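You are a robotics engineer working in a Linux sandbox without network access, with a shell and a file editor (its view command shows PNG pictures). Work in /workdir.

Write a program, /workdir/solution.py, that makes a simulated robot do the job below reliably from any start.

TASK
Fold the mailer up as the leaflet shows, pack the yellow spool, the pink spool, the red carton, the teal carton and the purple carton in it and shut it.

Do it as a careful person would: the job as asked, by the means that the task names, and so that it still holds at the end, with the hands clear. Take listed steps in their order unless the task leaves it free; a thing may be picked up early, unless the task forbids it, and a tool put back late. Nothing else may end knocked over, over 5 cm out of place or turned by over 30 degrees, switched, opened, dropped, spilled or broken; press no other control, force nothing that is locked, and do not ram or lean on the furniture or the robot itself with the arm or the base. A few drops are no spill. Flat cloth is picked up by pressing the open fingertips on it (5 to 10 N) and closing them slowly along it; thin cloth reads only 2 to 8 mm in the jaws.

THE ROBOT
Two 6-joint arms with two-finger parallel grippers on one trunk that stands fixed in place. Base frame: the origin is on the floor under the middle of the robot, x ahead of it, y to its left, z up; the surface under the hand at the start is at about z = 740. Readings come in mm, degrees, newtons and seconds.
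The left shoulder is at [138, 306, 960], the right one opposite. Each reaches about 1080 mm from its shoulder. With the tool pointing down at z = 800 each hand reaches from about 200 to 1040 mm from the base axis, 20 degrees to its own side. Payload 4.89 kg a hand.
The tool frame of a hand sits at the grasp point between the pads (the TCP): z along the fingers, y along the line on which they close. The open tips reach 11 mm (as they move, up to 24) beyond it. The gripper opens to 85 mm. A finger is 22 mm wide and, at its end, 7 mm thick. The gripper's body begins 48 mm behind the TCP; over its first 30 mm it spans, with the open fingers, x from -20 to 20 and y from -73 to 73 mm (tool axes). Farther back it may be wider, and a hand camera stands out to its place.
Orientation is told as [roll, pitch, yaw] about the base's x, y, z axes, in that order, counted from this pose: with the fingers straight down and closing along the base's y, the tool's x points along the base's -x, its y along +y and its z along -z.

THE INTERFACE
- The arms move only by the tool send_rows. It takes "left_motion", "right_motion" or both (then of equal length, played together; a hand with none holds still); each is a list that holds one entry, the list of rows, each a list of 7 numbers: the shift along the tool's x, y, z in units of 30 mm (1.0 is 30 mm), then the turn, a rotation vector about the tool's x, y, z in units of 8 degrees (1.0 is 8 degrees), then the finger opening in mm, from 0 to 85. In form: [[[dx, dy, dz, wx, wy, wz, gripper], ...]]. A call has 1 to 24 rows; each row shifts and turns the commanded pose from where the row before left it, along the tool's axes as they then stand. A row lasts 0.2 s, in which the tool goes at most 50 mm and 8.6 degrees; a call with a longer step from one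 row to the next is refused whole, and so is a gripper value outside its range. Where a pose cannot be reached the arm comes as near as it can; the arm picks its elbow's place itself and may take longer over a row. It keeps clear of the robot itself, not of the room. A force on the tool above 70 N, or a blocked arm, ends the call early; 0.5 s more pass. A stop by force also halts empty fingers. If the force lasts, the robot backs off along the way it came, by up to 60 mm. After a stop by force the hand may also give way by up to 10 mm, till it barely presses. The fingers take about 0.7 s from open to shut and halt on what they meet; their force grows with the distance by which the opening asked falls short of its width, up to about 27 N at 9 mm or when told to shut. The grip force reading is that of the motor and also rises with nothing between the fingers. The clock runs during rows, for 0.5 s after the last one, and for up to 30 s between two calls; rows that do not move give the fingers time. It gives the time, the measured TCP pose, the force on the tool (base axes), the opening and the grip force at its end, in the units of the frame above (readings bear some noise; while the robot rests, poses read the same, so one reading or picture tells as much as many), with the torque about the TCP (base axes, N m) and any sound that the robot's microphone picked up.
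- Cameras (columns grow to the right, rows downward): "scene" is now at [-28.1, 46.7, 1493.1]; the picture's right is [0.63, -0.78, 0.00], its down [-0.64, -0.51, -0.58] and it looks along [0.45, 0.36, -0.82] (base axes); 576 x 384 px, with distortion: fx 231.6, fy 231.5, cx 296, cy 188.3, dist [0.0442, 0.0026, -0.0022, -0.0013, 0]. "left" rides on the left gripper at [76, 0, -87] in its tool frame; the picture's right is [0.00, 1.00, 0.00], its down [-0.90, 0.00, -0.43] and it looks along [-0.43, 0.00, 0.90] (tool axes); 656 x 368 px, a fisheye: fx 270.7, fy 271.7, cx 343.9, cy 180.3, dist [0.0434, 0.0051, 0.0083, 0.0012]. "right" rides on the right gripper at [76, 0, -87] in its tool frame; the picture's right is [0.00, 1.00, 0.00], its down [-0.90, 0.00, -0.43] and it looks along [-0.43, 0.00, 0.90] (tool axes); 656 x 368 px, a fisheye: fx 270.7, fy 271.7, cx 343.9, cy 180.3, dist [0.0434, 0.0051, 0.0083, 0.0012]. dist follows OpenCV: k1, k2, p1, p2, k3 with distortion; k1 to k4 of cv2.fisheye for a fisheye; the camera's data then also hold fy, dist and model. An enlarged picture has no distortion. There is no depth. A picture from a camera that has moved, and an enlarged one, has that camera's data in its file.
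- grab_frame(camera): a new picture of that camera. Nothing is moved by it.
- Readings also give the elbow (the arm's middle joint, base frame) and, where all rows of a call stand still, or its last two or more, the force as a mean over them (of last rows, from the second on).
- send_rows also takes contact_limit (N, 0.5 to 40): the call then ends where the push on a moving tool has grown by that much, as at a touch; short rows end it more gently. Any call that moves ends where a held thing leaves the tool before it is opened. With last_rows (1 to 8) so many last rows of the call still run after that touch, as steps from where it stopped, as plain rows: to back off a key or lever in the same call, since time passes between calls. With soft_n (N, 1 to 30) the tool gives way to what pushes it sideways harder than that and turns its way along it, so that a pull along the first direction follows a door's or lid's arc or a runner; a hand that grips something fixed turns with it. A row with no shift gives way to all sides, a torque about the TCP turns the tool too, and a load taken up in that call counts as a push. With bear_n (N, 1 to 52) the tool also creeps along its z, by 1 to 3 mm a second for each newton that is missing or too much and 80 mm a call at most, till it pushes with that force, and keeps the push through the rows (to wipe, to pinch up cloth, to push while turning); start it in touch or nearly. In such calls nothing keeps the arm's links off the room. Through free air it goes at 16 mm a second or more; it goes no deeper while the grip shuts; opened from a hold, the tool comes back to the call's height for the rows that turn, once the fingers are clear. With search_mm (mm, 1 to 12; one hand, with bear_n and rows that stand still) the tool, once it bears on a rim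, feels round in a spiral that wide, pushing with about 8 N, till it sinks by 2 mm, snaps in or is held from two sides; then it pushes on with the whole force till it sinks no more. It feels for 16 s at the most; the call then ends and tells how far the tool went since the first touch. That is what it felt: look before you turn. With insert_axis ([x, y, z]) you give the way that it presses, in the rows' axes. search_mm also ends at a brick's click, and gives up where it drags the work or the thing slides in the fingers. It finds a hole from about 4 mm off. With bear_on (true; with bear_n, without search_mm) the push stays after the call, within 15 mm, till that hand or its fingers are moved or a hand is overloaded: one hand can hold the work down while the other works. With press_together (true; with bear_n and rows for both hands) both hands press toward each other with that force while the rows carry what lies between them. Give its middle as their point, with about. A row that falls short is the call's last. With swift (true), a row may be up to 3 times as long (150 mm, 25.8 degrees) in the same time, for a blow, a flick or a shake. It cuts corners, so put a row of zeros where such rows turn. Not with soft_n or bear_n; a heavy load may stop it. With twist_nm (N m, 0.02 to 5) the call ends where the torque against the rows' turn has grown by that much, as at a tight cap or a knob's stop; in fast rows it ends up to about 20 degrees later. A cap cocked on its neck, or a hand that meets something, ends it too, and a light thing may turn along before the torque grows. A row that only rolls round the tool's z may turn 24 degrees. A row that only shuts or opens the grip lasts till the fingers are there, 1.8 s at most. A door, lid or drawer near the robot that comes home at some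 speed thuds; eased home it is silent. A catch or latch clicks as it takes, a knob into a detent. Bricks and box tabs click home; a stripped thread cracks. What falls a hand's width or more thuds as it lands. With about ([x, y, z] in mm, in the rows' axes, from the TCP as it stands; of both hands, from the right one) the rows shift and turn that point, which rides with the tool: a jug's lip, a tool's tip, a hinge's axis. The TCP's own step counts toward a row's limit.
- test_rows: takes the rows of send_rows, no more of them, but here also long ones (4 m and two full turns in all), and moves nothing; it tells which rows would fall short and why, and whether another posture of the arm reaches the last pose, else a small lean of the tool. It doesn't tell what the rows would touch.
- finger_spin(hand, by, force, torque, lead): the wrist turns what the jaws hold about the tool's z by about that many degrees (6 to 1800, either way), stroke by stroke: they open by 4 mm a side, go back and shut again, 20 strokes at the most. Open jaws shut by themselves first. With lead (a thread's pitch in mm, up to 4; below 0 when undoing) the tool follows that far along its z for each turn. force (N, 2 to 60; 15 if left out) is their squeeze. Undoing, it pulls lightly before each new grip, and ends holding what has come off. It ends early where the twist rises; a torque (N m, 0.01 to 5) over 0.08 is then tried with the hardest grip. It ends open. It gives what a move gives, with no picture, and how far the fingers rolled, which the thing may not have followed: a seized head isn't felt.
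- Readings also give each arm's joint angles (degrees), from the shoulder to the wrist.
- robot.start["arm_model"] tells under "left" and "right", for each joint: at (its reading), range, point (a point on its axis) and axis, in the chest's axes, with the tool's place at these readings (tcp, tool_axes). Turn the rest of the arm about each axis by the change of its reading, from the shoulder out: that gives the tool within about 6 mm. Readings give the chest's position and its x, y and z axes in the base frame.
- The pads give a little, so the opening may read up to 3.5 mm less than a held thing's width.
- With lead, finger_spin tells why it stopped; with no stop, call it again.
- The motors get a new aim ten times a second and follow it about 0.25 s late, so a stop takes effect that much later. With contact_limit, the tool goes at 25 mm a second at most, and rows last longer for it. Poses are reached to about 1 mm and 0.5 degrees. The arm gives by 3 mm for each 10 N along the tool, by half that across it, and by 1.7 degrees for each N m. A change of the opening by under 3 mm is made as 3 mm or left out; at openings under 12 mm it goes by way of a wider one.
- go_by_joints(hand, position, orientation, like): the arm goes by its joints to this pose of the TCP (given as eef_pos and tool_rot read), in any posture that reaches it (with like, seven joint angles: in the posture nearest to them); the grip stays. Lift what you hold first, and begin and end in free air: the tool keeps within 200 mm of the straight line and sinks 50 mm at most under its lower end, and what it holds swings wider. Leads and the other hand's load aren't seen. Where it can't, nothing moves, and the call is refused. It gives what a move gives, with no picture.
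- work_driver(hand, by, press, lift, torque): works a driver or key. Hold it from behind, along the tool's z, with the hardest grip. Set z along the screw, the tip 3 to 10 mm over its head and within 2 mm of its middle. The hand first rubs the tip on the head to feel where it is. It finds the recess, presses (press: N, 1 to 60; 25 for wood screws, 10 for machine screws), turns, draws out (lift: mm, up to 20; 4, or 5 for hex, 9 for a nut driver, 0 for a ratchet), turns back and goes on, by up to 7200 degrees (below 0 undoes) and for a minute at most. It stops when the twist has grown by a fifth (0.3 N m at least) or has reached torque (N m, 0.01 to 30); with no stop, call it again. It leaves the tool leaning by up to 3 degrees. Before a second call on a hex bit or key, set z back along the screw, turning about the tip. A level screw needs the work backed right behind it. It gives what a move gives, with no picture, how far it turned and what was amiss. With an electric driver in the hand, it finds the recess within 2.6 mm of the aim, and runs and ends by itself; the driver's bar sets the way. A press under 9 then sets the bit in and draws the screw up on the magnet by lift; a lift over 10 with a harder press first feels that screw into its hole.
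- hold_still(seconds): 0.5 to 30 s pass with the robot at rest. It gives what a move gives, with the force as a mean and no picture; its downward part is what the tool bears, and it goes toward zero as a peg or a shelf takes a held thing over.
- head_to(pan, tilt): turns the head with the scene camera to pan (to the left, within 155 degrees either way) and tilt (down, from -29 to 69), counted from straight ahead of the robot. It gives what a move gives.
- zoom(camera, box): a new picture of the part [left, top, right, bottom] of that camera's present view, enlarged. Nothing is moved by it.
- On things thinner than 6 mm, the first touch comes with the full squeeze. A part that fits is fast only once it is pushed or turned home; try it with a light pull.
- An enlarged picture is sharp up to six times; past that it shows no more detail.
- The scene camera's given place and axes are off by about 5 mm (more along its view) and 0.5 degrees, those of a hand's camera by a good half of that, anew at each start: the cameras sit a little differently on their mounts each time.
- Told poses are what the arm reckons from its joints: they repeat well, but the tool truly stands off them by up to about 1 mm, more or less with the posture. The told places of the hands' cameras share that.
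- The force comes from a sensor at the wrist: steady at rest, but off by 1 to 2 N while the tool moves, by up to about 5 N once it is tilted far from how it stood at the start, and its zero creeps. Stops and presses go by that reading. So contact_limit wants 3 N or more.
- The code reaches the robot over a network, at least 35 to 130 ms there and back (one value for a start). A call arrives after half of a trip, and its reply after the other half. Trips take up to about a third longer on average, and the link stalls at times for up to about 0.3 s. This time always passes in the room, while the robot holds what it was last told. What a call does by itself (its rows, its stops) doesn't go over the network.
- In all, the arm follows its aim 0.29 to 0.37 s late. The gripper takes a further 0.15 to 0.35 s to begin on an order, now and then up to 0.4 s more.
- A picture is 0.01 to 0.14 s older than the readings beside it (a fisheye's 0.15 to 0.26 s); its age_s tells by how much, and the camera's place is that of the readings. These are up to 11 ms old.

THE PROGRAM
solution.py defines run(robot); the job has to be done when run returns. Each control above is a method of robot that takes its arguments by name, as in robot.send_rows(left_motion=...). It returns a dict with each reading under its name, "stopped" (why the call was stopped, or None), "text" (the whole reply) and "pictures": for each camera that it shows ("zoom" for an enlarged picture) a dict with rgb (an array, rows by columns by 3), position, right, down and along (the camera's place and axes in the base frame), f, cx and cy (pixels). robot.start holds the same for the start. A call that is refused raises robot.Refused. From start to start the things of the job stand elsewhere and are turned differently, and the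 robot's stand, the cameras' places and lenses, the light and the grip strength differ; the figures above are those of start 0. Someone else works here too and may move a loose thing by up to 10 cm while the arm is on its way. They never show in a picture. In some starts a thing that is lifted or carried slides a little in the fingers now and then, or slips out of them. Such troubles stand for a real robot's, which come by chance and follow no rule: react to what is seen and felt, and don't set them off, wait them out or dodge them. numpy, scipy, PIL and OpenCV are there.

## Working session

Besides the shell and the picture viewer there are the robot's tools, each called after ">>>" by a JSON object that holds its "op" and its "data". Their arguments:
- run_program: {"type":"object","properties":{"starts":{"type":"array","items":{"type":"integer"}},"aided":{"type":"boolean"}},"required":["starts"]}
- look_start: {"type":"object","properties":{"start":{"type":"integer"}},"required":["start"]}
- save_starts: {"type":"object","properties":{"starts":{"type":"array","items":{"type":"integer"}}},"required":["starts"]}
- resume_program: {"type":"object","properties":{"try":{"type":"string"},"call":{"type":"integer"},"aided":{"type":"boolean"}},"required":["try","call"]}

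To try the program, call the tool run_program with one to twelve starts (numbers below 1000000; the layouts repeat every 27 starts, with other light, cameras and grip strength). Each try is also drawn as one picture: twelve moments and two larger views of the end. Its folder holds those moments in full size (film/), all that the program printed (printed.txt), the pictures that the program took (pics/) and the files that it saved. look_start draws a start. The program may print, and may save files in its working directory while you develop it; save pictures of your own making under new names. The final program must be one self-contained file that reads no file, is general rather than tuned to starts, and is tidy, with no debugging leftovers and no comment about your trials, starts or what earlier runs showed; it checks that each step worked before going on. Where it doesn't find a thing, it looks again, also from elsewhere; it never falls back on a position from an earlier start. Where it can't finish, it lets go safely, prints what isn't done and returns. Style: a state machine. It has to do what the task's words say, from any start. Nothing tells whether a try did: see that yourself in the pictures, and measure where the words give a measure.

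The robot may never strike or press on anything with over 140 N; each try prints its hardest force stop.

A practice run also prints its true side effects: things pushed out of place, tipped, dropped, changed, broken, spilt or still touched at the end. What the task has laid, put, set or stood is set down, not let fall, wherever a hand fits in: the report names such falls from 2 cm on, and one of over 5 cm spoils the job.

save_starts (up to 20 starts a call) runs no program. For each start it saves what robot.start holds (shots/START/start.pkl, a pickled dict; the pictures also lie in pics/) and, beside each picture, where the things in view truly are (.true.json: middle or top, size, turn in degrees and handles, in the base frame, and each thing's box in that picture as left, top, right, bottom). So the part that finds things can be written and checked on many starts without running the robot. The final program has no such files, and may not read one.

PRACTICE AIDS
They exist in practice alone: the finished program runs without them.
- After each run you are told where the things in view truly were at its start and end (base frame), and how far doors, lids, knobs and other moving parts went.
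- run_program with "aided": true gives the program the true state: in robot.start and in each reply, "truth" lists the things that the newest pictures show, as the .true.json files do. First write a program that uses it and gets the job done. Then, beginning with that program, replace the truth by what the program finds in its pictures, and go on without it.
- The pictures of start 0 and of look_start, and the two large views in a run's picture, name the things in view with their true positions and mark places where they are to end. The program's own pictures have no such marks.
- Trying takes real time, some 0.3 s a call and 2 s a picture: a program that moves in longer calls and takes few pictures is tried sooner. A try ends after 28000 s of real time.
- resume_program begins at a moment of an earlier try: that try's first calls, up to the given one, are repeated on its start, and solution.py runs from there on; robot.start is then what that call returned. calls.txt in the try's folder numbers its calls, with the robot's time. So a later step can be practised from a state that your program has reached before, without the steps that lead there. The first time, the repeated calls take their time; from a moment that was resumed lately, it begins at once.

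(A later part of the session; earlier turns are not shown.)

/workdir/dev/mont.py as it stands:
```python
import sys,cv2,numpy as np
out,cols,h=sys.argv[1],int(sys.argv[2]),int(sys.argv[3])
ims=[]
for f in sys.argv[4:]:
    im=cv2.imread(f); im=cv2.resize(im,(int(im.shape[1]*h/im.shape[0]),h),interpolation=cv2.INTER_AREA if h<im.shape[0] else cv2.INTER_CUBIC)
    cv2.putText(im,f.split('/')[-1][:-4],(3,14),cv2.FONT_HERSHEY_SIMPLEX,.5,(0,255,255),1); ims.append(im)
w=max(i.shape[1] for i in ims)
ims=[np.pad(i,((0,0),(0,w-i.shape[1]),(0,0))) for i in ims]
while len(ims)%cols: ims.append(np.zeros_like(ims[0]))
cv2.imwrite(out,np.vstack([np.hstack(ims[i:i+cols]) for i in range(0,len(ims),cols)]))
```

View /workdir/dev/m.png

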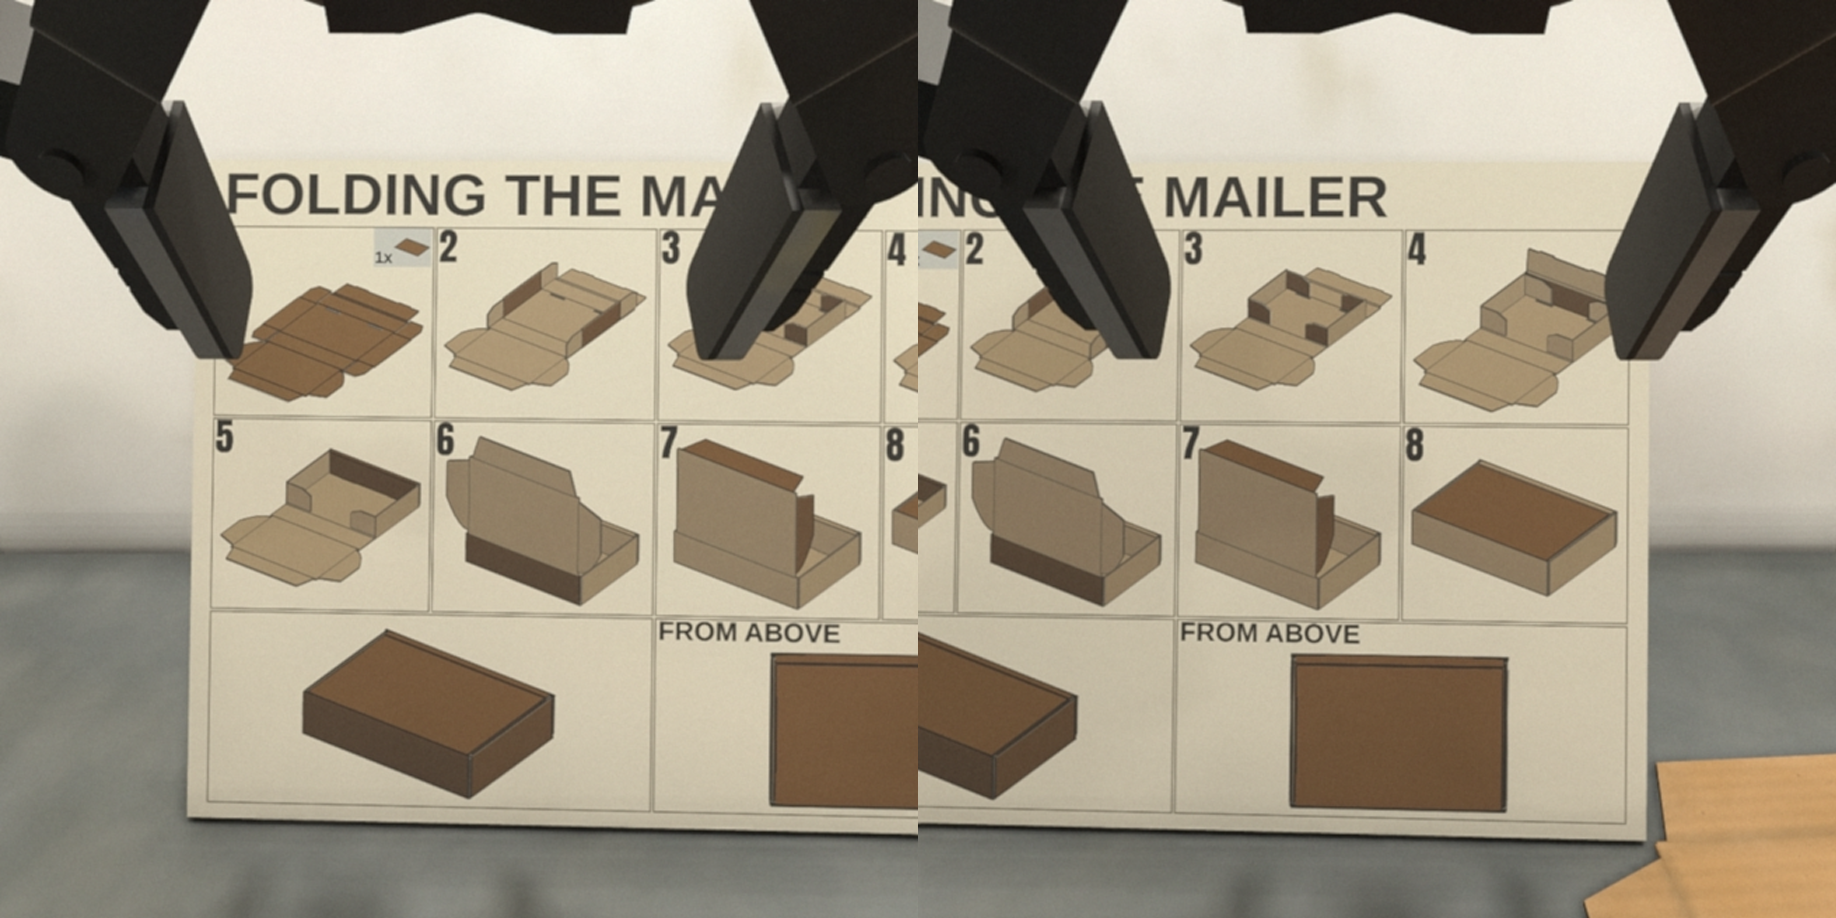

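```bash
cd /workdir; cat > dev/cam.py <<'E'
import numpy as np, cv2, json
def load(f):
    c=json.load(open(f[:-4]+'.json')); c['rgb']=cv2.imread(f)[:,:,::-1].copy()
    for k in('position','right','down','along'): c[k]=np.array(c[k],float)
    return c
def project(c,P):
    P=np.asarray(P,float); Q=(P-c['position'])@np.array([c['right'],c['down'],c['along']]).T
    x,y,z=Q[...,0],Q[...,1],Q[...,2]; m=c.get('model'); fy=c.get('fy',c['f'])
    if m=='fisheye':
        r=np.hypot(x,y)+1e-9; t=np.arctan2(r,z); k=c['dist']; t2=t*t
        d=t*(1+t2*(k[0]+t2*(k[1]+t2*(k[2]+t2*k[3])))); u,v=x/r*d,y/r*d
    else:
        z=np.maximum(z,1e-3); u,v=x/z,y/z
        if m=='radial':
            k=c['dist']; r2=u*u+v*v; s=1+r2*(k[0]+r2*(k[1]+r2*k[4]))
            u,v=u*s+2*k[2]*u*v+k[3]*(r2+2*u*u),v*s+k[2]*(r2+2*v*v)+2*k[3]*u*v
    return np.stack([u*c['f']+c['cx'],v*fy+c['cy']],-1)
def ortho(c,o,ex,ey,xr,yr,s):
    X,Y=np.meshgrid(np.arange(xr[0],xr[1],1/s),np.arange(yr[0],yr[1],1/s))
    uv=project(c,np.array(o)+X[...,None]*ex+Y[...,None]*ey).astype(np.float32)
    return cv2.remap(c['rgb'],uv[...,0],uv[...,1],cv2.INTER_CUBIC)
def grid(im,xr,yr,s,st=10):
    im=im.copy()
    for x in range(int(np.ceil(xr[0]/st))*st,int(xr[1]),st):
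        for y in range(int(np.ceil(yr[0]/st))*st,int(yr[1]),st):
            cv2.circle(im,(round((x-xr[0])*s),round((y-yr[0])*s)),1 if (x%50 or y%50) else 2,(0,0,255),-1)
        if x%(2*st)==0: cv2.putText(im,str(x),(round((x-xr[0])*s)-10,12),0,.4,(255,255,0),1)
    for y in range(int(np.ceil(yr[0]/st))*st,int(yr[1]),st):
        if y%(2*st)==0: cv2.putText(im,str(y),(0,round((y-yr[0])*s)+4),0,.4,(255,255,0),1)
    return im
E
python3 - <<'E'
import sys; sys.path.insert(0,'dev')
from cam import *
a=np.radians(-87.3); ex=np.array([np.cos(a),np.sin(a),0]); ey=np.array([-np.sin(a),np.cos(a),0])
o=[426,31,743]
parts=[]
for n,yr in(('013',(-190,-20)),('016',(-20,130)),('019',(130,310))):
    c=load(f'runs/004_start14/pics/{n}_zoom.png')
    parts.append(ortho(c,o,ex,ey,(-170,170),yr,3.2))
im=grid(np.vstack(parts),(-170,170),(-190,310),3.2)
cv2.imwrite('dev/m.png',im[:,:,::-1])
E
P=runs/004_start14/pics; python3 dev/mont.py dev/m2.png 3 560 $P/0{30,34,37,41,44,48}_zoom.png
```

```text
(no output)
```

View /workdir/dev/m.png

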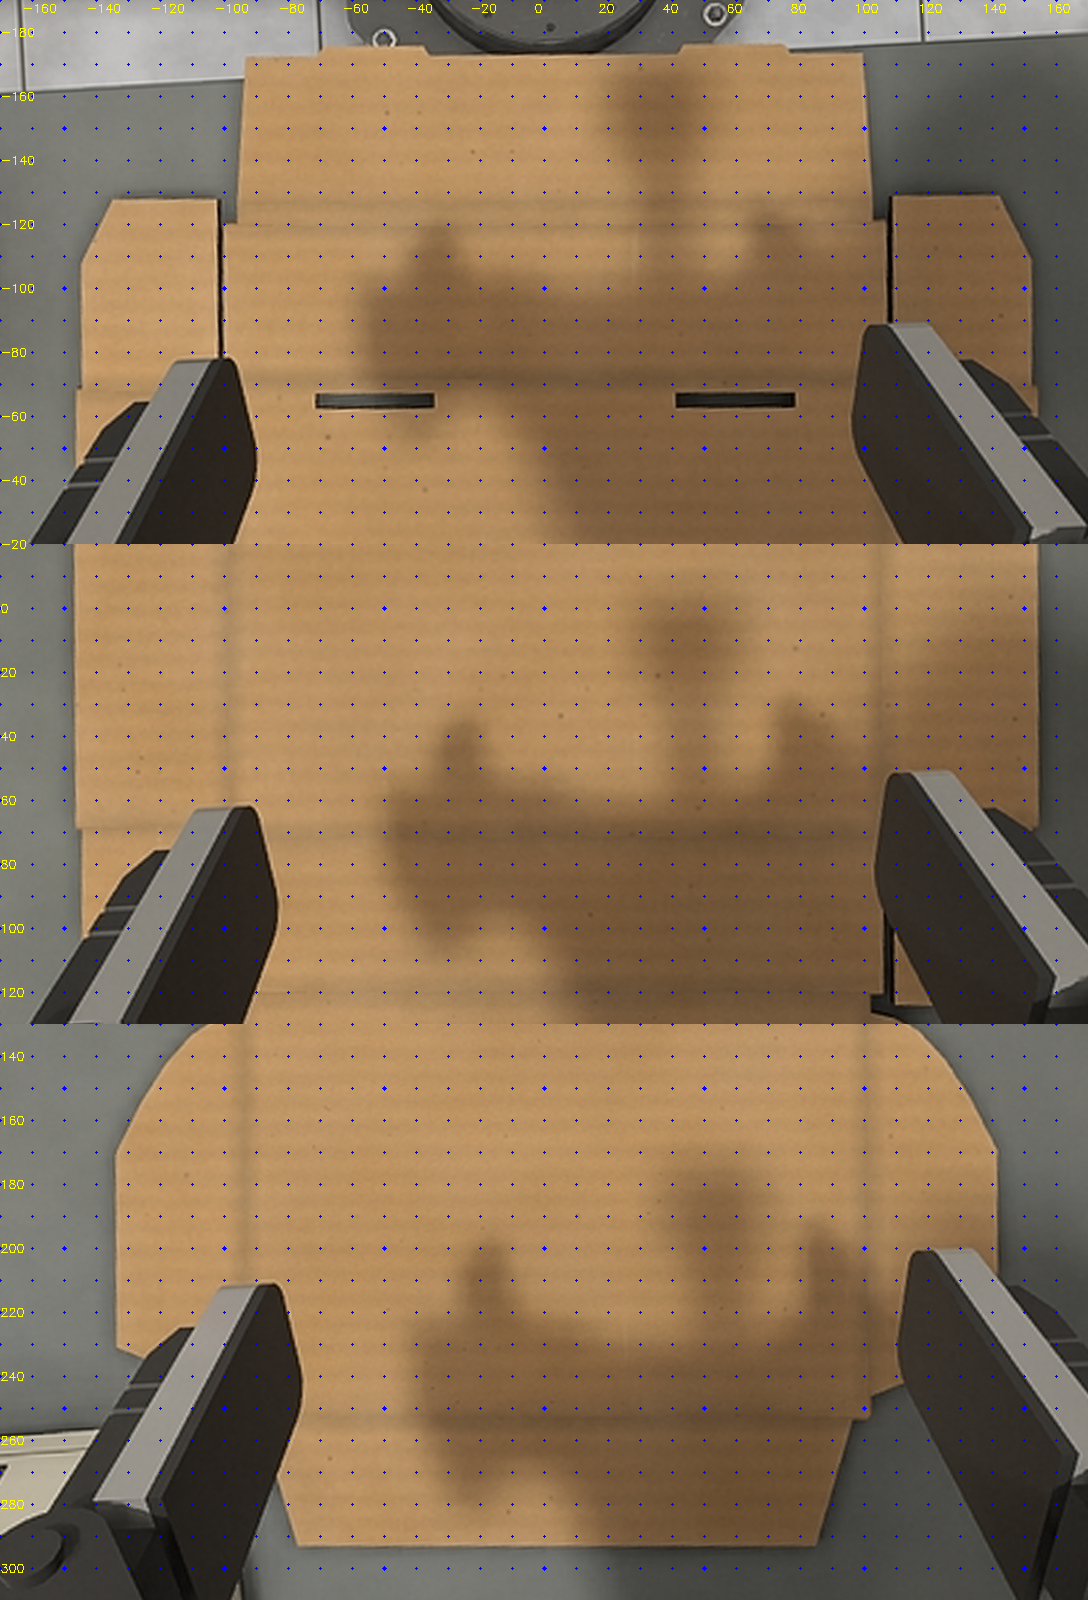

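View /workdir/dev/m2.png

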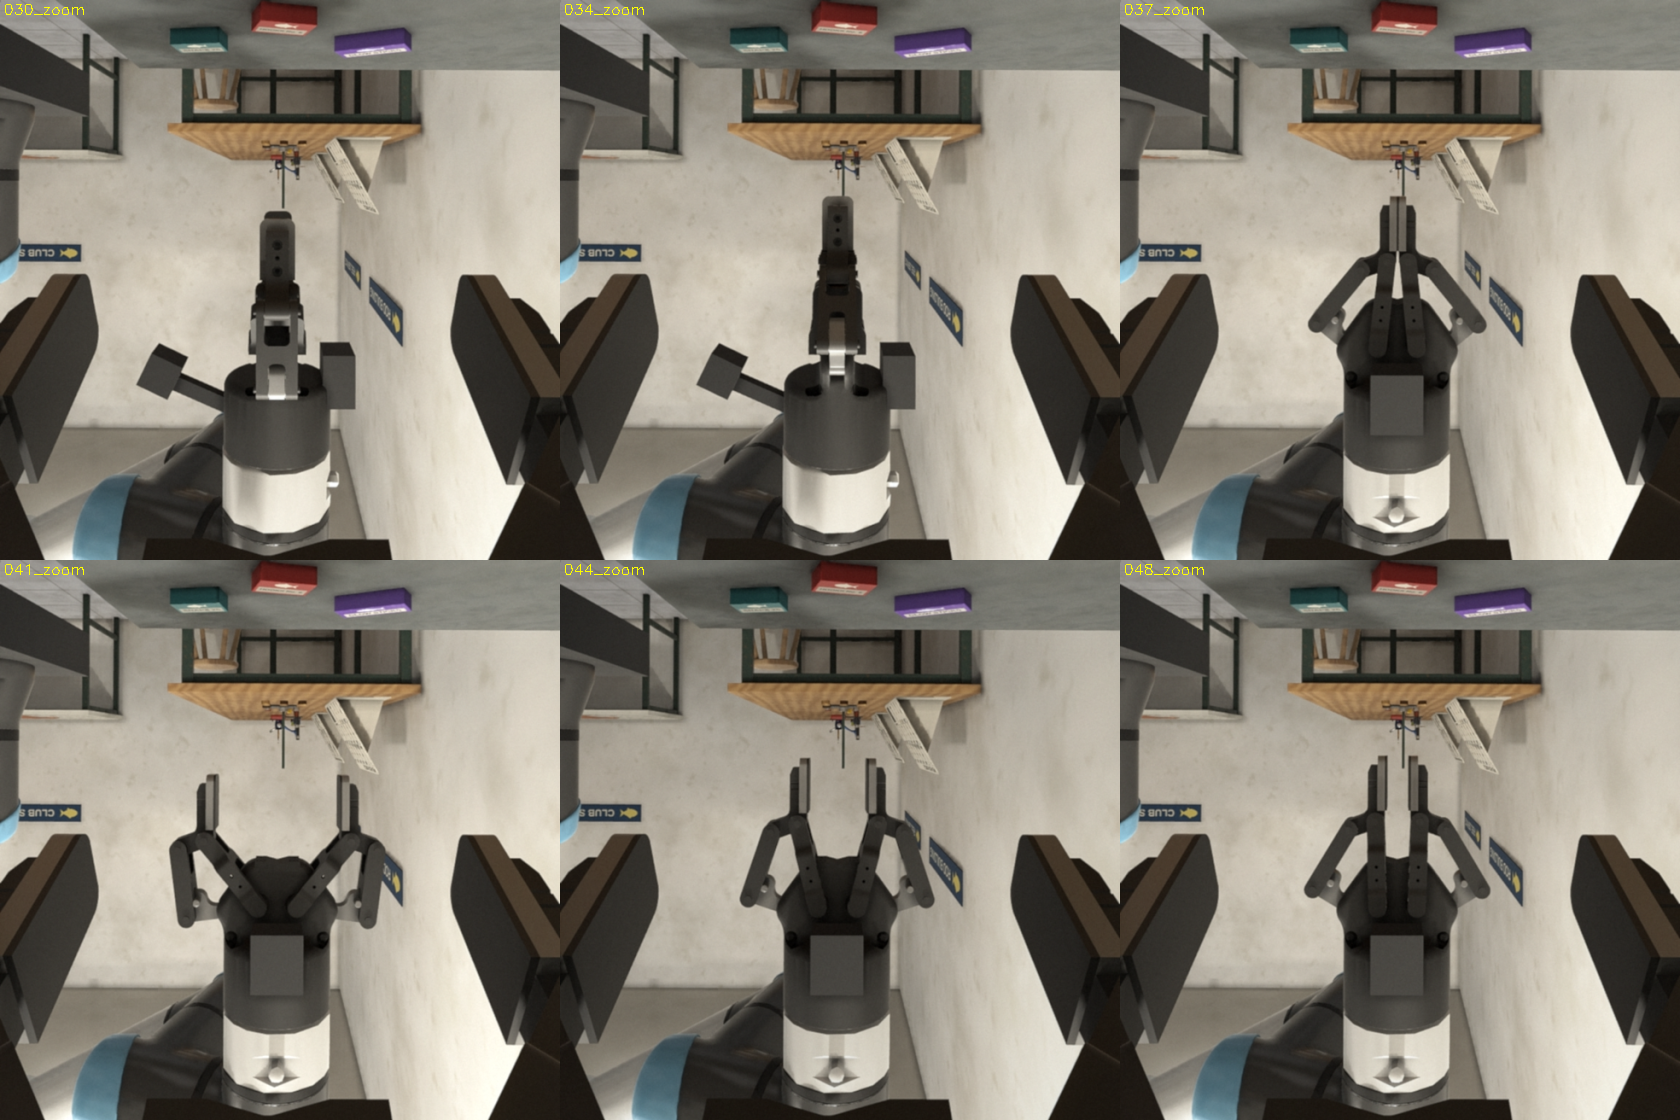

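```bash
cd /workdir; python3 - <<'E'
import json,numpy as np,collections
acc=collections.defaultdict(list); poses={}
for s in range(27):
    T={}
    for c in ['scene','left','right']:
        for t in json.load(open(f'shots/{s}/pics/000_{c}.true.json'))['things']: T[t['name']]=t
    m=T['mailer']; a=np.radians(m['yaw']); M=np.array([[np.cos(a),np.sin(a),0],[-np.sin(a),np.cos(a),0],[0,0,1]]); o=np.array(m['centre'])*[1,1,0]
    for k,t in T.items():
        if 'pivot' in t:
            acc[k].append(np.r_[M@(t['pivot']-o),M@(t['centre']-o),M@t['axis'],M@(t['handles'][0]-o) if 'handles' in t else [0,0,0],t['shut_open']])
        if k=='mailer inside': acc[k].append(M@(t['top']-o))
np.set_printoptions(suppress=True,linewidth=200)
for k in sorted(acc): print(k,len(acc[k]),np.mean(acc[k],0).round(1))
E
python3 - <<'E'
import sys; sys.path.insert(0,'/workdir/dev')
from cam import *
# gripper silhouettes in the tool's planes
ims=[]
for n in('034','037','044','041'):
    c=load(f'/workdir/runs/004_start14/pics/{n}_zoom.png')
    im=ortho(c,[450,-130+(0 if n=='034' else 10),930],np.array([1.,0,0]),np.array([0,0,-1.]),(-110,100) if n=='034' else (-85,85),(-170,35),2.6)
    im=(255*(im/255.)**.5).astype(np.uint8)
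    ims.append(grid(im,(-110,100) if n=='034' else (-85,85),(-170,35),2.6))
cv2.imwrite('/workdir/dev/m.png',np.hstack(ims)[:,:,::-1])
E
```

```text
light switch rocker 2 [  15.5  371.2 1243.    15.1  369.4 1243.     0.9   -0.1    0.    15.2  370.8 1223.    -7.     7. ]
mailer back wall 10 [  0.3  71.5 741.    0.2  95.7 741.    1.   -0.    0.    0.    0.    0.   90.    0. ]
mailer front wall 18 [ -0.3 -71.6 741.   -0.1 -95.7 741.   -1.    0.    0.    0.    0.    0.   90.    0. ]
mailer inner wall 20 [  -0.1 -126.4  741.    -0.2 -150.   741.    -1.     0.     0.    -0.2 -165.6  741.    90.     0. ]
mailer inside 27 [  0.1   1.7 743. ]
mailer left back ear 12 [-126.    68.4  741.  -125.3   95.3  741.     1.    -0.     0.  -115.6  115.9  741.    90.     0. ]
mailer left front ear 21 [-126.2  -67.9  741.  -125.6  -97.3  741.    -1.     0.     0.  -115.8 -120.   741.    90.     0. ]
mailer left lid wing 8 [ -96.4  186.5  741.  -114.4  189.6  741.     0.     1.     0.  -128.4  200.7  741.    90.     0. ]
mailer left side 20 [-101.4    0.2  741.  -125.6    0.2  741.     0.     1.     0.     0.     0.     0.    90.     0. ]
mailer lid 11 [  0.4 119.5 741.    0.7 186.4 741.    1.   -0.    0.    0.    0.    0.   90.    0. ]
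mailer lid flap 11 [  1.  252.6 741.    1.  272.4 741.    1.   -0.    0.    1.1 284.5 741.   90.    0. ]
mailer right back ear 21 [126.5  68.2 741.  125.5  95.1 741.    1.   -0.    0.  121.5 115.6 741.   90.    0. ]
mailer right front ear 15 [ 126.3  -68.1  741.   125.7  -97.5  741.    -1.    -0.     0.   121.5 -120.1  741.    90.     0. ]
mailer right lid wing 20 [ 97.3 186.2 741.  115.4 189.  741.   -0.   -1.    0.  129.4 200.  741.   90.    0. ]
mailer right side 19 [101.6   0.1 741.  125.8   0.  741.    0.   -1.    0.    0.    0.    0.   90.    0. ]
mailer wall top 19 [  -0.1 -119.5  741.    -0.2 -123.2  741.    -1.     0.     0.     0.     0.     0.    90.     0. ]
```

View /workdir/dev/m.png

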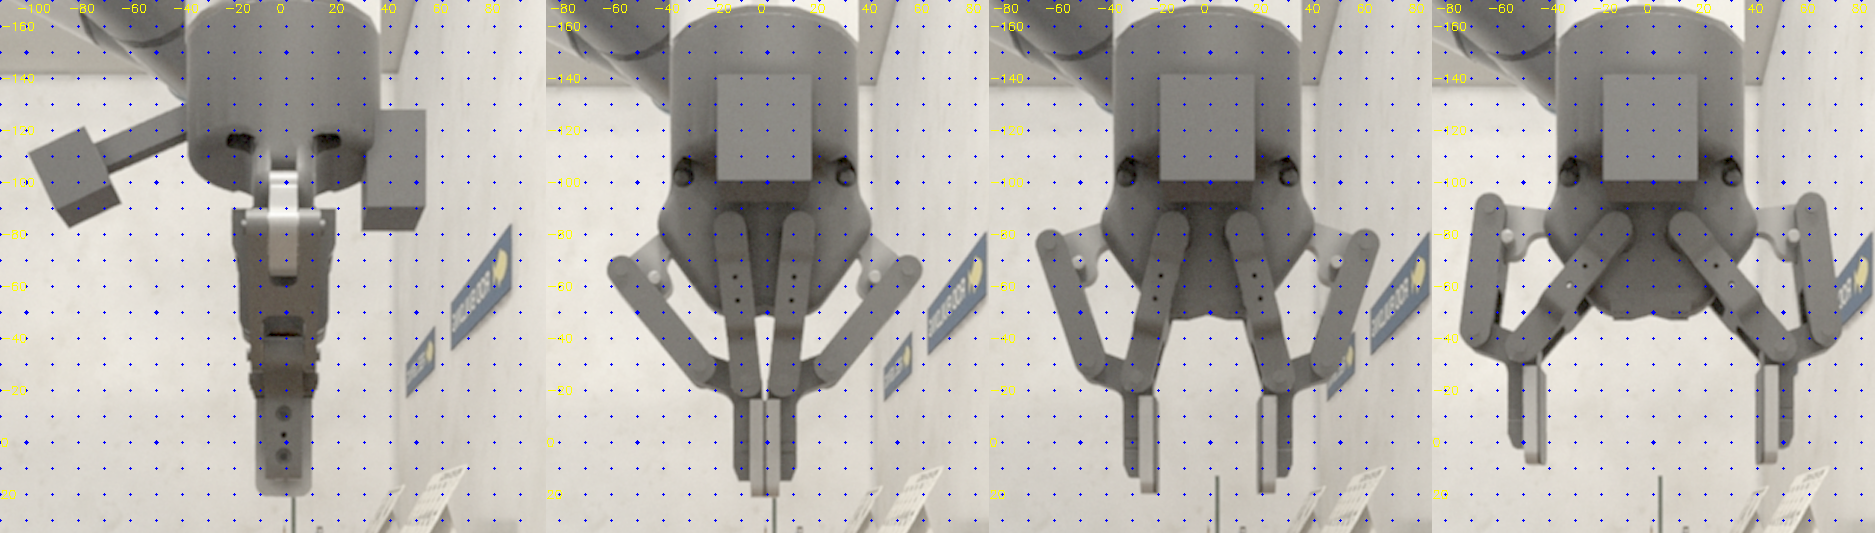

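```bash
cd /workdir
cat > dev/lib1.py <<'E'
import numpy as np, cv2, math, pickle, json
from scipy.spatial.transform import Rotation as Rot
np.set_printoptions(suppress=True,linewidth=200,precision=1)
R0=np.diag([-1.,1,-1])
def rpy(r=0,p=0,y=0): return Rot.from_euler('xyz',[r,p,y],degrees=True).as_matrix()@R0
def to_rpy(R): return Rot.from_matrix(R@R0).as_euler('xyz',degrees=True)
def rz(a): return Rot.from_euler('z',a,degrees=True).as_matrix()
def tool(cam,lean=0,toward=0):
    "camera side points to azimuth cam; the body leans by lean toward azimuth toward"
    t=np.radians(toward)
    return Rot.from_rotvec(np.radians(lean)*np.array([-np.sin(t),np.cos(t),0])).as_matrix()@rpy(0,0,cam-180)
TIP=np.array([0,0,21.])
H=('left','right')
class Bot:
    "poses are in the blank's frame, z=0 on the table"
    def __init__(s,robot,o=None,yaw=None):
        s.r=robot; s.last=robot.start; s.T={}; s.note(robot.start)
        s.p={h:np.array(robot.start[h+'_eef_pos'],float) for h in H}
        s.R={h:rpy(*robot.start[h+'_tool_rot']) for h in H}
        s.g={h:float(np.clip(robot.start[h+'_gripper_width'],0,85)) for h in H}
        if o is None: o,yaw=s.T['mailer']['centre'],s.T['mailer']['yaw']
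        s.frame(o,yaw)
    def frame(s,o,yaw): s.o=np.array([o[0],o[1],740.]); s.M=rz(yaw); s.yaw=yaw
    def reframe(s): s.frame(s.T['mailer']['centre'],s.T['mailer']['yaw'])
    def note(s,L):
        s.last=L; s.fresh=[t['name'] for t in L.get('truth',[])]
        for t in L.get('truth',[]): s.T[t['name']]=t
    def sync(s,h):
        s.p[h]=np.array(s.last[h+'_eef_pos'],float); s.R[h]=rpy(*s.last[h+'_tool_rot'])
    def ori(s,h): return s.M.T@s.R[h]
    def at(s,h,pt=TIP): return s.M.T@(s.p[h]+s.R[h]@pt-s.o)
    def meas(s,h,pt=TIP): return s.M.T@(np.array(s.last[h+'_eef_pos'])+rpy(*s.last[h+'_tool_rot'])@pt-s.o)
    def F(s,h): return s.M.T@np.array(s.last[h+'_ft_force'])
    def rows(s,h,way,pt,step,rstep):
        p,R,g=s.p[h],s.R[h],s.g[h]; rows=[]
        for w in way:
            w=list(w)+[None]*(3-len(w))
            R1=R if w[1] is None else s.M@w[1]; q0=p+R@pt
            q1=q0 if w[0] is None else s.o+s.M@np.array(w[0],float); g=g if w[2] is None else w[2]
            rv=Rot.from_matrix(R.T@R1).as_rotvec()
            n=max(1,math.ceil(np.linalg.norm(q1-q0)/step-1e-6),math.ceil(np.degrees(np.linalg.norm(rv))/rstep-1e-6))
            for i in range(1,n+1):
                Rn=R@Rot.from_rotvec(rv/n).as_matrix(); pn=q0+(q1-q0)*i/n-Rn@pt
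                rows.append([float(x) for x in(*(R.T@(pn-p)/30),*(np.degrees(rv)/n/8),g)]); p,R=pn,Rn
        return rows,p,R,g
    def move(s,left=None,right=None,pt=TIP,step=40,rstep=8,hold=0,quiet=False,tag='',**kw):
        plan={h:s.rows(h,w,np.array(pt[h] if isinstance(pt,dict) else pt,float),step,rstep) for h,w in(('left',left),('right',right)) if w}
        n=max(len(v[0]) for v in plan.values())+hold
        for v in plan.values(): v[0].extend([[0,0,0,0,0,0,v[3]]]*(n-len(v[0])))
        for i in range(0,n,24):
            s.note(s.r.send_rows(**{h+'_motion':[v[0][i:i+24]] for h,v in plan.items()},**kw))
            if s.last['stopped']: break
        for h,v in plan.items():
            s.p[h],s.R[h],s.g[h]=v[1:]
            q=np.array(pt[h] if isinstance(pt,dict) else pt,float)
            if not quiet: print(f"{tag} {s.last['time_s']}s {h[0]} cmd{s.at(h,q)} got{s.meas(h,q)} F{s.F(h)} w{s.last[h+'_gripper_width']}",s.last['stopped'] or '',s.extra())
            if s.last['stopped'] or 'bear_n' in kw or 'soft_n' in kw: s.sync(h)
        return s.last
    def extra(s):
        return ' | '.join(l for l in s.last['text'].split('\n') if not l.startswith(('time_s','left_','right_','chest','head pan','left joints','right joints')))
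    def go(s,h,p=None,R=None,g=None,**kw): return s.move(**{h:[(p,R,g)]},**kw)
    def path(s,h,way,**kw): return s.move(**{h:way},**kw)
    def look(s,cam='scene',box=None):
        L=s.r.zoom(camera=cam,box=box) if box else s.r.grab_frame(camera=cam)
        keep=s.last; s.note(L); s.last=keep; return L
    def see(s,w=130,p=(0,0,20)):
        c=s.last.get('pictures',{}).get('scene') or getattr(s,'sc',None) or s.look()['pictures']['scene']; s.sc=c
        q=s.o+s.M@np.array(p,float)-c['position']; u=c['cx']+c['f']*(q@c['right'])/(q@c['along']); v=c['cy']+c['f']*(q@c['down'])/(q@c['along'])
        return s.look('scene',[int(u-w/2),int(v-w/3),int(u+w/2),int(v+w/3)])
    def state(s,tag=''):
        m=s.T['mailer']; ab=lambda n:''.join(w[0] for w in n.split()[1:]) if n!='mailer lid' else 'lid'
        print('   >>',tag,'mailer',s.M.T@(np.array(m['centre'])-s.o),'yaw',round(m['yaw']-s.yaw,1),'tilt',m['tilt'],' '.join(f"{ab(n)}={s.T[n]['now']:.0f}" for n in sorted(s.fresh) if 'now' in s.T[n] and n.startswith('mailer')))
E
cat > dev/e1.py <<'E'
def run(robot):
    b=Bot(robot); b.see(); b.state()
    b.move(left=[((-40,0,120),tool(-90,20,180),0)],right=[((175,0,120),tool(0),0)])
    b.go('right',(175,0,12)); b.go('right',(175,0,-6),step=1,contact_limit=3,tag='table')
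    b.go('right',hold=3)
    z=b.meas('right')[2]
    b.go('right',b.at('right')+[0,0,.5],hold=2); b.go('right',b.at('right')+[0,0,.5],hold=2)
    b.go('left',(-40,0,12)); b.go('left',hold=8,bear_n=10,bear_on=True,tag='hold')
    b.see(); b.state()
    p=b.at('right'); z0=p[2]
    for x in (163,162,161,160,159.5): b.go('right',(x,0,z0),hold=2); print('    left F',b.F('left'))
    r=159.5-11-101.5
    for a in (5,10,20,30,45,60,75):
        t=np.radians(a); b.go('right',(101.5+11+r*np.cos(t)+1.5*np.sin(t),0,z0+r*np.sin(t)),step=4,hold=2,tag=str(a)); b.state()
    b.see(); b.state()
    def press(a,r=38):
        t=np.radians(a); return (101.5+11+r*np.cos(t)+1.5*np.sin(t),0,1.5+r*np.sin(t)-1.5*np.cos(t))
    for top in (90,110,130,150):
        b.path('right',[(press(a),) for a in range(80,top+1,10)],step=8,hold=2,tag=f'to {top}'); b.see(); b.state()
        b.path('right',[(press(a),) for a in range(top-10,69,-10)]+[((165,0,36),)],step=10,hold=2,tag='back'); b.state()
        b.note(robot.hold_still(seconds=5)); b.see(); b.state('5s')
E
cat > dev/mk <<'E'
#!/bin/bash
cd /workdir; cat dev/lib1.py "$@" > solution.py; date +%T
E
chmod +x dev/mk; dev/mk dev/e1.py
```

```text
02:31:54
```

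>>> {"op": "run_program", "data": {"starts": [14], "aided": true}}

```text
start 14: the program ran to its end; ended at 82 s after 43 calls; force stops 0; side effects: order box is still touched; picture: runs/005_start14/film.png
truly, at the start (base frame, mm): mailer middle [426.0, 31.0, 741.0], turned -87.0 degrees; yellow spool middle [546.0, 274.0, 748.0], turned 2.0 degrees; mailer inside top [428.0, 31.0, 743.0], turned -87.0 degrees; pink spool middle [309.0, 229.0, 748.0], turned -6.0 degrees; red carton middle [454.0, -235.0, 748.0], turned -16.0 degrees; teal carton middle [366.0, -307.0, 748.0], turned 8.0 degrees; purple carton middle [548.0, -317.0, 748.0], turned 27.0 degrees; leaflet middle [776.0, 353.0, 873.0], turned -92.0 degrees; mailer left lid wing middle [609.0, 155.0, 741.0], turned to 0.0 degrees (shut 90.0, open 0.0); mailer left back ear middle [515.0, 161.0, 741.0], turned to 0.0 degrees (shut 90.0, open 0.0); mailer left side middle [420.0, 156.0, 741.0], turned to 0.0 degrees (shut 90.0, open 0.0); mailer lid middle [612.0, 40.0, 741.0], turned to -0.0 degrees (shut 90.0, open 0.0); mailer back wall middle [522.0, 35.0, 741.0], turned to -0.0 degrees (shut 90.0, open 0.0); mailer lid flap middle [698.0, 44.0, 741.0], turned to 0.0 degrees (shut 90.0, open 0.0); red bead pot middle [515.0, 510.0, 753.0], turned -90.0 degrees; mailer left front ear middle [322.0, 151.0, 741.0], turned to -0.0 degrees (shut 90.0, open 0.0)
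truly, at the end (base frame, mm): mailer middle [427.0, 29.0, 741.0], turned -87.0 degrees; yellow spool middle [546.0, 274.0, 748.0], turned 2.0 degrees; mailer inside top [428.0, 29.0, 743.0], turned -87.0 degrees; pink spool middle [309.0, 229.0, 748.0], turned -6.0 degrees; red carton middle [454.0, -235.0, 748.0], turned -16.0 degrees; teal carton middle [366.0, -307.0, 748.0], turned 8.0 degrees; purple carton middle [548.0, -317.0, 748.0], turned 27.0 degrees; mailer right side middle [433.0, -96.0, 742.0], turned to 1.0 degrees (shut 90.0, open 0.0); mailer left side middle [421.0, 155.0, 742.0], turned to 0.0 degrees (shut 90.0, open 0.0); mailer front wall middle [331.0, 25.0, 741.0], turned to -0.0 degrees (shut 90.0, open 0.0); mailer back wall middle [522.0, 34.0, 741.0], turned to 0.0 degrees (shut 90.0, open 0.0); mailer right back ear middle [528.0, -91.0, 742.0], turned to 0.0 degrees (shut 90.0, open 0.0); mailer right front ear middle [335.0, -101.0, 742.0], turned to -0.0 degrees (shut 90.0, open 0.0); mailer left back ear middle [516.0, 159.0, 742.0], turned to 0.0 degrees (shut 90.0, open 0.0); mailer left front ear middle [323.0, 150.0, 742.0], turned to -0.0 degrees (shut 90.0, open 0.0); mailer wall top middle [304.0, 23.0, 742.0], turned to -0.0 degrees (shut 90.0, open 0.0)
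truly, parts that move: mailer left lid wing turns from 90 (shut) to 0 (open) degrees: 0 at the start, 0 to 0 on the way, 0 at the end; mailer left back ear turns from 90 (shut) to 0 (open) degrees: 0 at the start, 0 to 0 on the way, 0 at the end; mailer left side turns from 90 (shut) to 0 (open) degrees: 0 at the start, 0 to 0 on the way, 0 at the end; mailer lid turns from 90 (shut) to 0 (open) degrees: -0 at the start, -0 to -0 on the way, -0 at the end; mailer back wall turns from 90 (shut) to 0 (open) degrees: -0 at the start, -0 to -0 on the way, 0 at the end; mailer lid flap turns from 90 (shut) to 0 (open) degrees: 0 at the start, 0 to 0 on the way, 0 at the end; mailer left front ear turns from 90 (shut) to 0 (open) degrees: -0 at the start, -0 to -0 on the way, -0 at the end; mailer right side turns from 90 (shut) to 0 (open) degrees: 0 at the start, 0 to 3.4 on the way, 1 at the end
   >>  mailer [1.1 0.9 1. ] yaw 0.0 tilt 0 bw=0 fw=0 lbe=0 lfe=0 ls=0 rbe=0 rfe=0 rs=1 wt=-0
45 30.7s r cmd[146.8  -0.   37. ] got[147.1  -0.1  37.1] F[-0.1  0.1 -0.2] w0.0  
   >>  mailer [1.1 0.9 1. ] yaw 0.0 tilt 0 bw=0 fw=0 lbe=0 lfe=0 ls=0 rbe=0 rfe=0 rs=1 wt=-0
60 32.6s r cmd[137.3   0.   44.5] got[137.4  -0.5  44.2] F[0.1 0.1 0. ] w0.0  
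   >>  mailer [2.  0.9 1. ] yaw 0.0 tilt 0 bw=0 fw=0 lbe=0 lfe=0 ls=0 rbe=0 rfe=0 rs=1 wt=-0
75 34.5s r cmd[126.1   0.   49.2] got[126.2  -0.3  49.5] F[0.2 0.2 0. ] w0.0  
   >>  mailer [2.  0.9 1. ] yaw 0.0 tilt 0 bw=0 fw=0 lbe=0 lfe=0 ls=0 rbe=0 rfe=0 rs=1 wt=-0
   >>  mailer [2.  0.9 1. ] yaw 0.0 tilt 0 bw=0 fw=0 lbe=0 lfe=0 ls=0 rbe=0 rfe=0 rs=1 wt=-0
to 90 36.4s r cmd[114.   -0.   39.5] got[114.1  -0.   39.4] F[0.1 0.2 0. ] w0.0  
   >>  mailer [2.  0.9 1. ] yaw 0.0 tilt 0 bw=0 fw=0 lbe=0 lfe=0 ls=0 rbe=0 rfe=0 rs=1 wt=-0
back 38.9s r cmd[165.   0.  36.] got[164.7  -0.6  36.1] F[-0.2  0.2 -0.2] w0.0  
   >>  mailer [2.  0.9 1. ] yaw 0.0 tilt 0 bw=0 fw=0 lbe=0 lfe=0 ls=0 rbe=0 rfe=0 rs=1 wt=-0
   >> 5s mailer [2.  0.9 1. ] yaw 0.0 tilt 0 bw=0 fw=0 lbe=0 lfe=0 ls=0 rbe=0 rfe=0 rs=1 wt=-0
to 110 47.5s r cmd[100.9  -0.   37.7] got[100.9  -0.4  38.4] F[ 0.3  0.2 -0.2] w0.0  
   >>  mailer [2.  0.9 1. ] yaw 0.0 tilt 0 bw=0 fw=0 lbe=0 lfe=0 ls=0 rbe=0 rfe=0 rs=1 wt=-0
back 50.4s r cmd[165.   0.  36.] got[165.1  -0.2  35.8] F[-0.5  0.2  0.1] w0.0  
   >>  mailer [2.  0.9 1. ] yaw 0.0 tilt 0 bw=0 fw=0 lbe=0 lfe=-0 ls=0 rbe=0 rfe=0 rs=1 wt=-0
   >> 5s mailer [2.  0.9 1. ] yaw 0.0 tilt 0 bw=0 fw=-0 lbe=0 lfe=-0 ls=0 rbe=0 rfe=-0 rs=1 wt=-0
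to 130 59.5s r cmd[89.2  0.  31.6] got[89.9 -0.4 32.3] F[0.2 0.5 0.1] w0.0  
   >>  mailer [2.  0.9 1. ] yaw 0.0 tilt 0 bw=0 fw=-0 lbe=0 lfe=-0 ls=0 rbe=0 rfe=-0 rs=1 wt=-0
back 62.7s r cmd[165.   0.  36.] got[164.9  -0.4  36.5] F[-0.3  0.2 -0.2] w0.0  
   >>  mailer [2.  0.9 1. ] yaw 0.0 tilt 0 bw=0 fw=-0 lbe=0 lfe=-0 ls=0 rbe=0 rfe=-0 rs=1 wt=-0
   >> 5s mailer [2.  0.9 1. ] yaw 0.0 tilt 0 bw=0 fw=-0 lbe=0 lfe=-0 ls=0 rbe=0 rfe=-0 rs=1 wt=-0
to 150 72.2s r cmd[80.3  0.  21.8] got[79.9 -0.2 22.4] F[-0.2  0.2 -0.1] w0.0  
   >>  mailer [2.  0.9 1. ] yaw 0.0 tilt 0 bw=0 fw=-0 lbe=0 lfe=-0 ls=0 rbe=0 rfe=-0 rs=1 wt=-0
back 75.9s r cmd[165.   0.  36.] got[164.7   0.3  36.6] F[-0.4  0.1 -0.2] w0.0  
   >>  mailer [2.  0.9 1. ] yaw 0.0 tilt 0 bw=0 fw=-0 lbe=0 lfe=-0 ls=0 rbe=0 rfe=-0 rs=1 wt=-0
   >> 5s mailer [2.  0.9 1. ] yaw 0.0 tilt 0 bw=0 fw=-0 lbe=0 lfe=-0 ls=0 rbe=0 rfe=-0 rs=1 wt=-0
```

```bash
cd /workdir; head -30 $(ls -d runs/* | tail -1)/printed.txt
```

```text
   >>  mailer [0. 0. 1.] yaw 0.0 tilt 0 bw=-0 lbe=0 lfe=-0 llw=0 ls=0 lid=-0 lf=0
 3.2s l cmd[-40.   0. 120.] got[-40.1   0.2 120. ] F[ 0.2 -0.3 -0.4] w0.0  
 3.2s r cmd[175.   0. 120.] got[174.8  -0.3 119.5] F[ 0.1 -0.1  0. ] w0.0  
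 4.6s r cmd[175.   0.  12.] got[174.8  -0.5  12.4] F[ 0.1 -0.   0.2] w0.0  
table 7.5s r cmd[175.   0.  -6.] got[174.6  -0.1   2.8] F[0.1 0.1 0.1] w0.0 stopped in row 11 (right hand): the force on the tool changed by as much as was asked; the commanded pose now lies on the row's line, as far along as the tool got stopped in row 11 (right hand): the force on the tool changed by as much as was asked; the commanded pose now lies on the row's line, as far along as the tool got
 9.0s r cmd[174.6  -0.1   2.8] got[174.6  -0.1   2.8] F[0.  0.2 0.4] w0.0  
 10.3s r cmd[174.6  -0.1   3.3] got[174.6  -0.1   2.8] F[0.  0.2 0.2] w0.0  
 11.6s r cmd[174.6  -0.1   3.8] got[174.9  -0.2   3.9] F[-0.2 -0.1  0.3] w0.0  
 12.9s l cmd[-40.   0.  12.] got[-40.5   0.8  12.6] F[ 0.2 -0.3 -0.1] w0.0  
hold 15.4s l cmd[-40.   0.  12.] got[-37.9   0.3   6.2] F[-3.3 -1.3  9. ] w0.0  
   >>  mailer [ 1.  -0.1  1. ] yaw 0.0 tilt 0 bw=0 fw=0 lbe=0 lfe=0 ls=0 rbe=0 rfe=0 rs=0 wt=-0
 16.9s r cmd[163.   -0.    3.8] got[163.1  -0.4   3.9] F[ 0.1  0.1 -0.2] w0.0  
    left F [-2.8 -1.5  9.1]
 18.2s r cmd[162.   -0.    3.8] got[162.2   0.3   4.1] F[0.  0.4 0.1] w0.0  
    left F [-2.6 -1.5  9. ]
 19.5s r cmd[161.    0.    3.8] got[161.9   0.4   4.2] F[2.8 1.  0.4] w0.0  
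    left F [-2.5 -1.2  9.1]
 20.9s r cmd[160.   -0.    3.8] got[161.9   0.4   4.2] F[ 4.   0.7 -0.2] w0.0  
    left F [-2.2 -0.9  8.7]
 22.3s r cmd[159.5  -0.    3.8] got[161.8   0.5   4.5] F[6.6 0.5 0.7] w0.0  
    left F [-2.6 -1.5  9.4]
5 23.8s r cmd[159.5  -0.    7.9] got[161.6   0.4   7.2] F[ 6.3  0.1 -0.9] w0.0  
   >>  mailer [ 1.  -0.1  1. ] yaw 0.0 tilt 0 bw=0 fw=0 lbe=0 lfe=0 ls=0 rbe=0 rfe=0 rs=3 wt=-0
10 25.3s r cmd[159.   0.  12.] got[159.3   0.1  11.7] F[ 0.   0.2 -0.1] w0.0  
   >>  mailer [ 1.  -0.1  1. ] yaw 0.0 tilt 0 bw=0 fw=0 lbe=0 lfe=0 ls=0 rbe=0 rfe=0 rs=1 wt=-0
20 27.1s r cmd[157.2   0.   19.9] got[157.8  -0.3  19.3] F[ 0.1  0.3 -0.3] w0.0  
   >>  mailer [ 1.  -0.1  1. ] yaw 0.0 tilt 0 bw=0 fw=0 lbe=0 lfe=0 ls=0 rbe=0 rfe=0 rs=1 wt=-0
30 28.8s r cmd[154.   -0.   27.3] got[154.8   0.2  27.2] F[-0.2  0.  -0.2] w0.0  
   >>  mailer [1.1 0.9 1. ] yaw 0.0 tilt 0 bw=0 fw=0 lbe=0 lfe=0 ls=0 rbe=0 rfe=0 rs=1 wt=-0
45 30.7s r cmd[146.8  -0.   37. ] got[147.1  -0.1  37.1] F[-0.1  0.1 -0.2] w0.0  
```

```bash
cd /workdir; sed -i 's/TIP=np.array(\[0,0,21.\])/TIP=np.array([0,0,23.8])/; s/s.last\[.stopped.\] or ..,s.extra())/s.extra())/; s/return . | ..join(l for l/return " | ".join(l[:60] for l/' dev/lib1.py; grep -n "extra" dev/lib1.py | cut -c1-250
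cat > dev/e2.py <<'E'
def trial(b,name,R,g,pt,y,inter,dz,n,zlow=0.):
    print('=====',name)
    b.go('right',(165,y,40),pt=pt,quiet=True); b.go('right',(160,y,40),R,g,pt=pt,quiet=True,hold=3); b.go('right',(158,y,6),pt=pt,quiet=True)
    b.go('right',(158,y,-6),pt=pt,step=1,contact_limit=3,tag='table',hold=2)
    z0=b.at('right',pt)[2]+zlow
    b.go('right',(145,y,z0),pt=pt,step=1,contact_limit=3,tag='edge')
    x0=b.at('right',pt)[0]; r=x0-inter-101.5
    b.go('right',(x0-inter,y,z0),pt=pt,hold=1,tag='load')
    for i in range(1,n+1):
        z=dz*i; b.go('right',(101.5+math.sqrt(r*r-z*z),y,z0+z),pt=pt,step=4); b.state()
        if b.T['mailer right side']['now']<z*.4 and i>1: break
    b.go('right',b.at('right',pt)+[20,0,0],pt=pt,quiet=True,step=10); b.state('released')
def run(robot):
    b=Bot(robot)
    b.move(left=[((-40,0,120),tool(-90,20,180),0)],right=[((175,0,120),tool(0),0)])
    b.go('left',(-40,0,8)); b.go('left',hold=8,bear_n=20,bear_on=True,tag='hold')
    b.see(); b.state()
    trial(b,'x face',tool(0),0,np.array([-11,0,23.8]),0,2,2,8)
    trial(b,'outer face',tool(-90),0,np.array([0,6.5,23.8]),0,2,2,8)
    trial(b,'inner face',tool(-90,4,0),85,np.array([0,-42.5,11]),0,3,2,8)
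E
python3 - <<'E'
import sys; sys.path.insert(0,'/workdir/dev')
from lib1 import *
print(tool(-90),tool(0))
E
dev/mk dev/e2.py
```

```text
56:            if not quiet: print(f"{tag} {s.last['time_s']}s {h[0]} cmd{s.at(h,q)} got{s.meas(h,q)} F{s.F(h)} w{s.last[h+'_gripper_width']}",s.extra())
59:    def extra(s):
[[ 0. -1.  0.]
 [-1. -0.  0.]
 [ 0.  0. -1.]] [[ 1.  0.  0.]
 [ 0. -1.  0.]
 [ 0.  0. -1.]]
02:35:37
```

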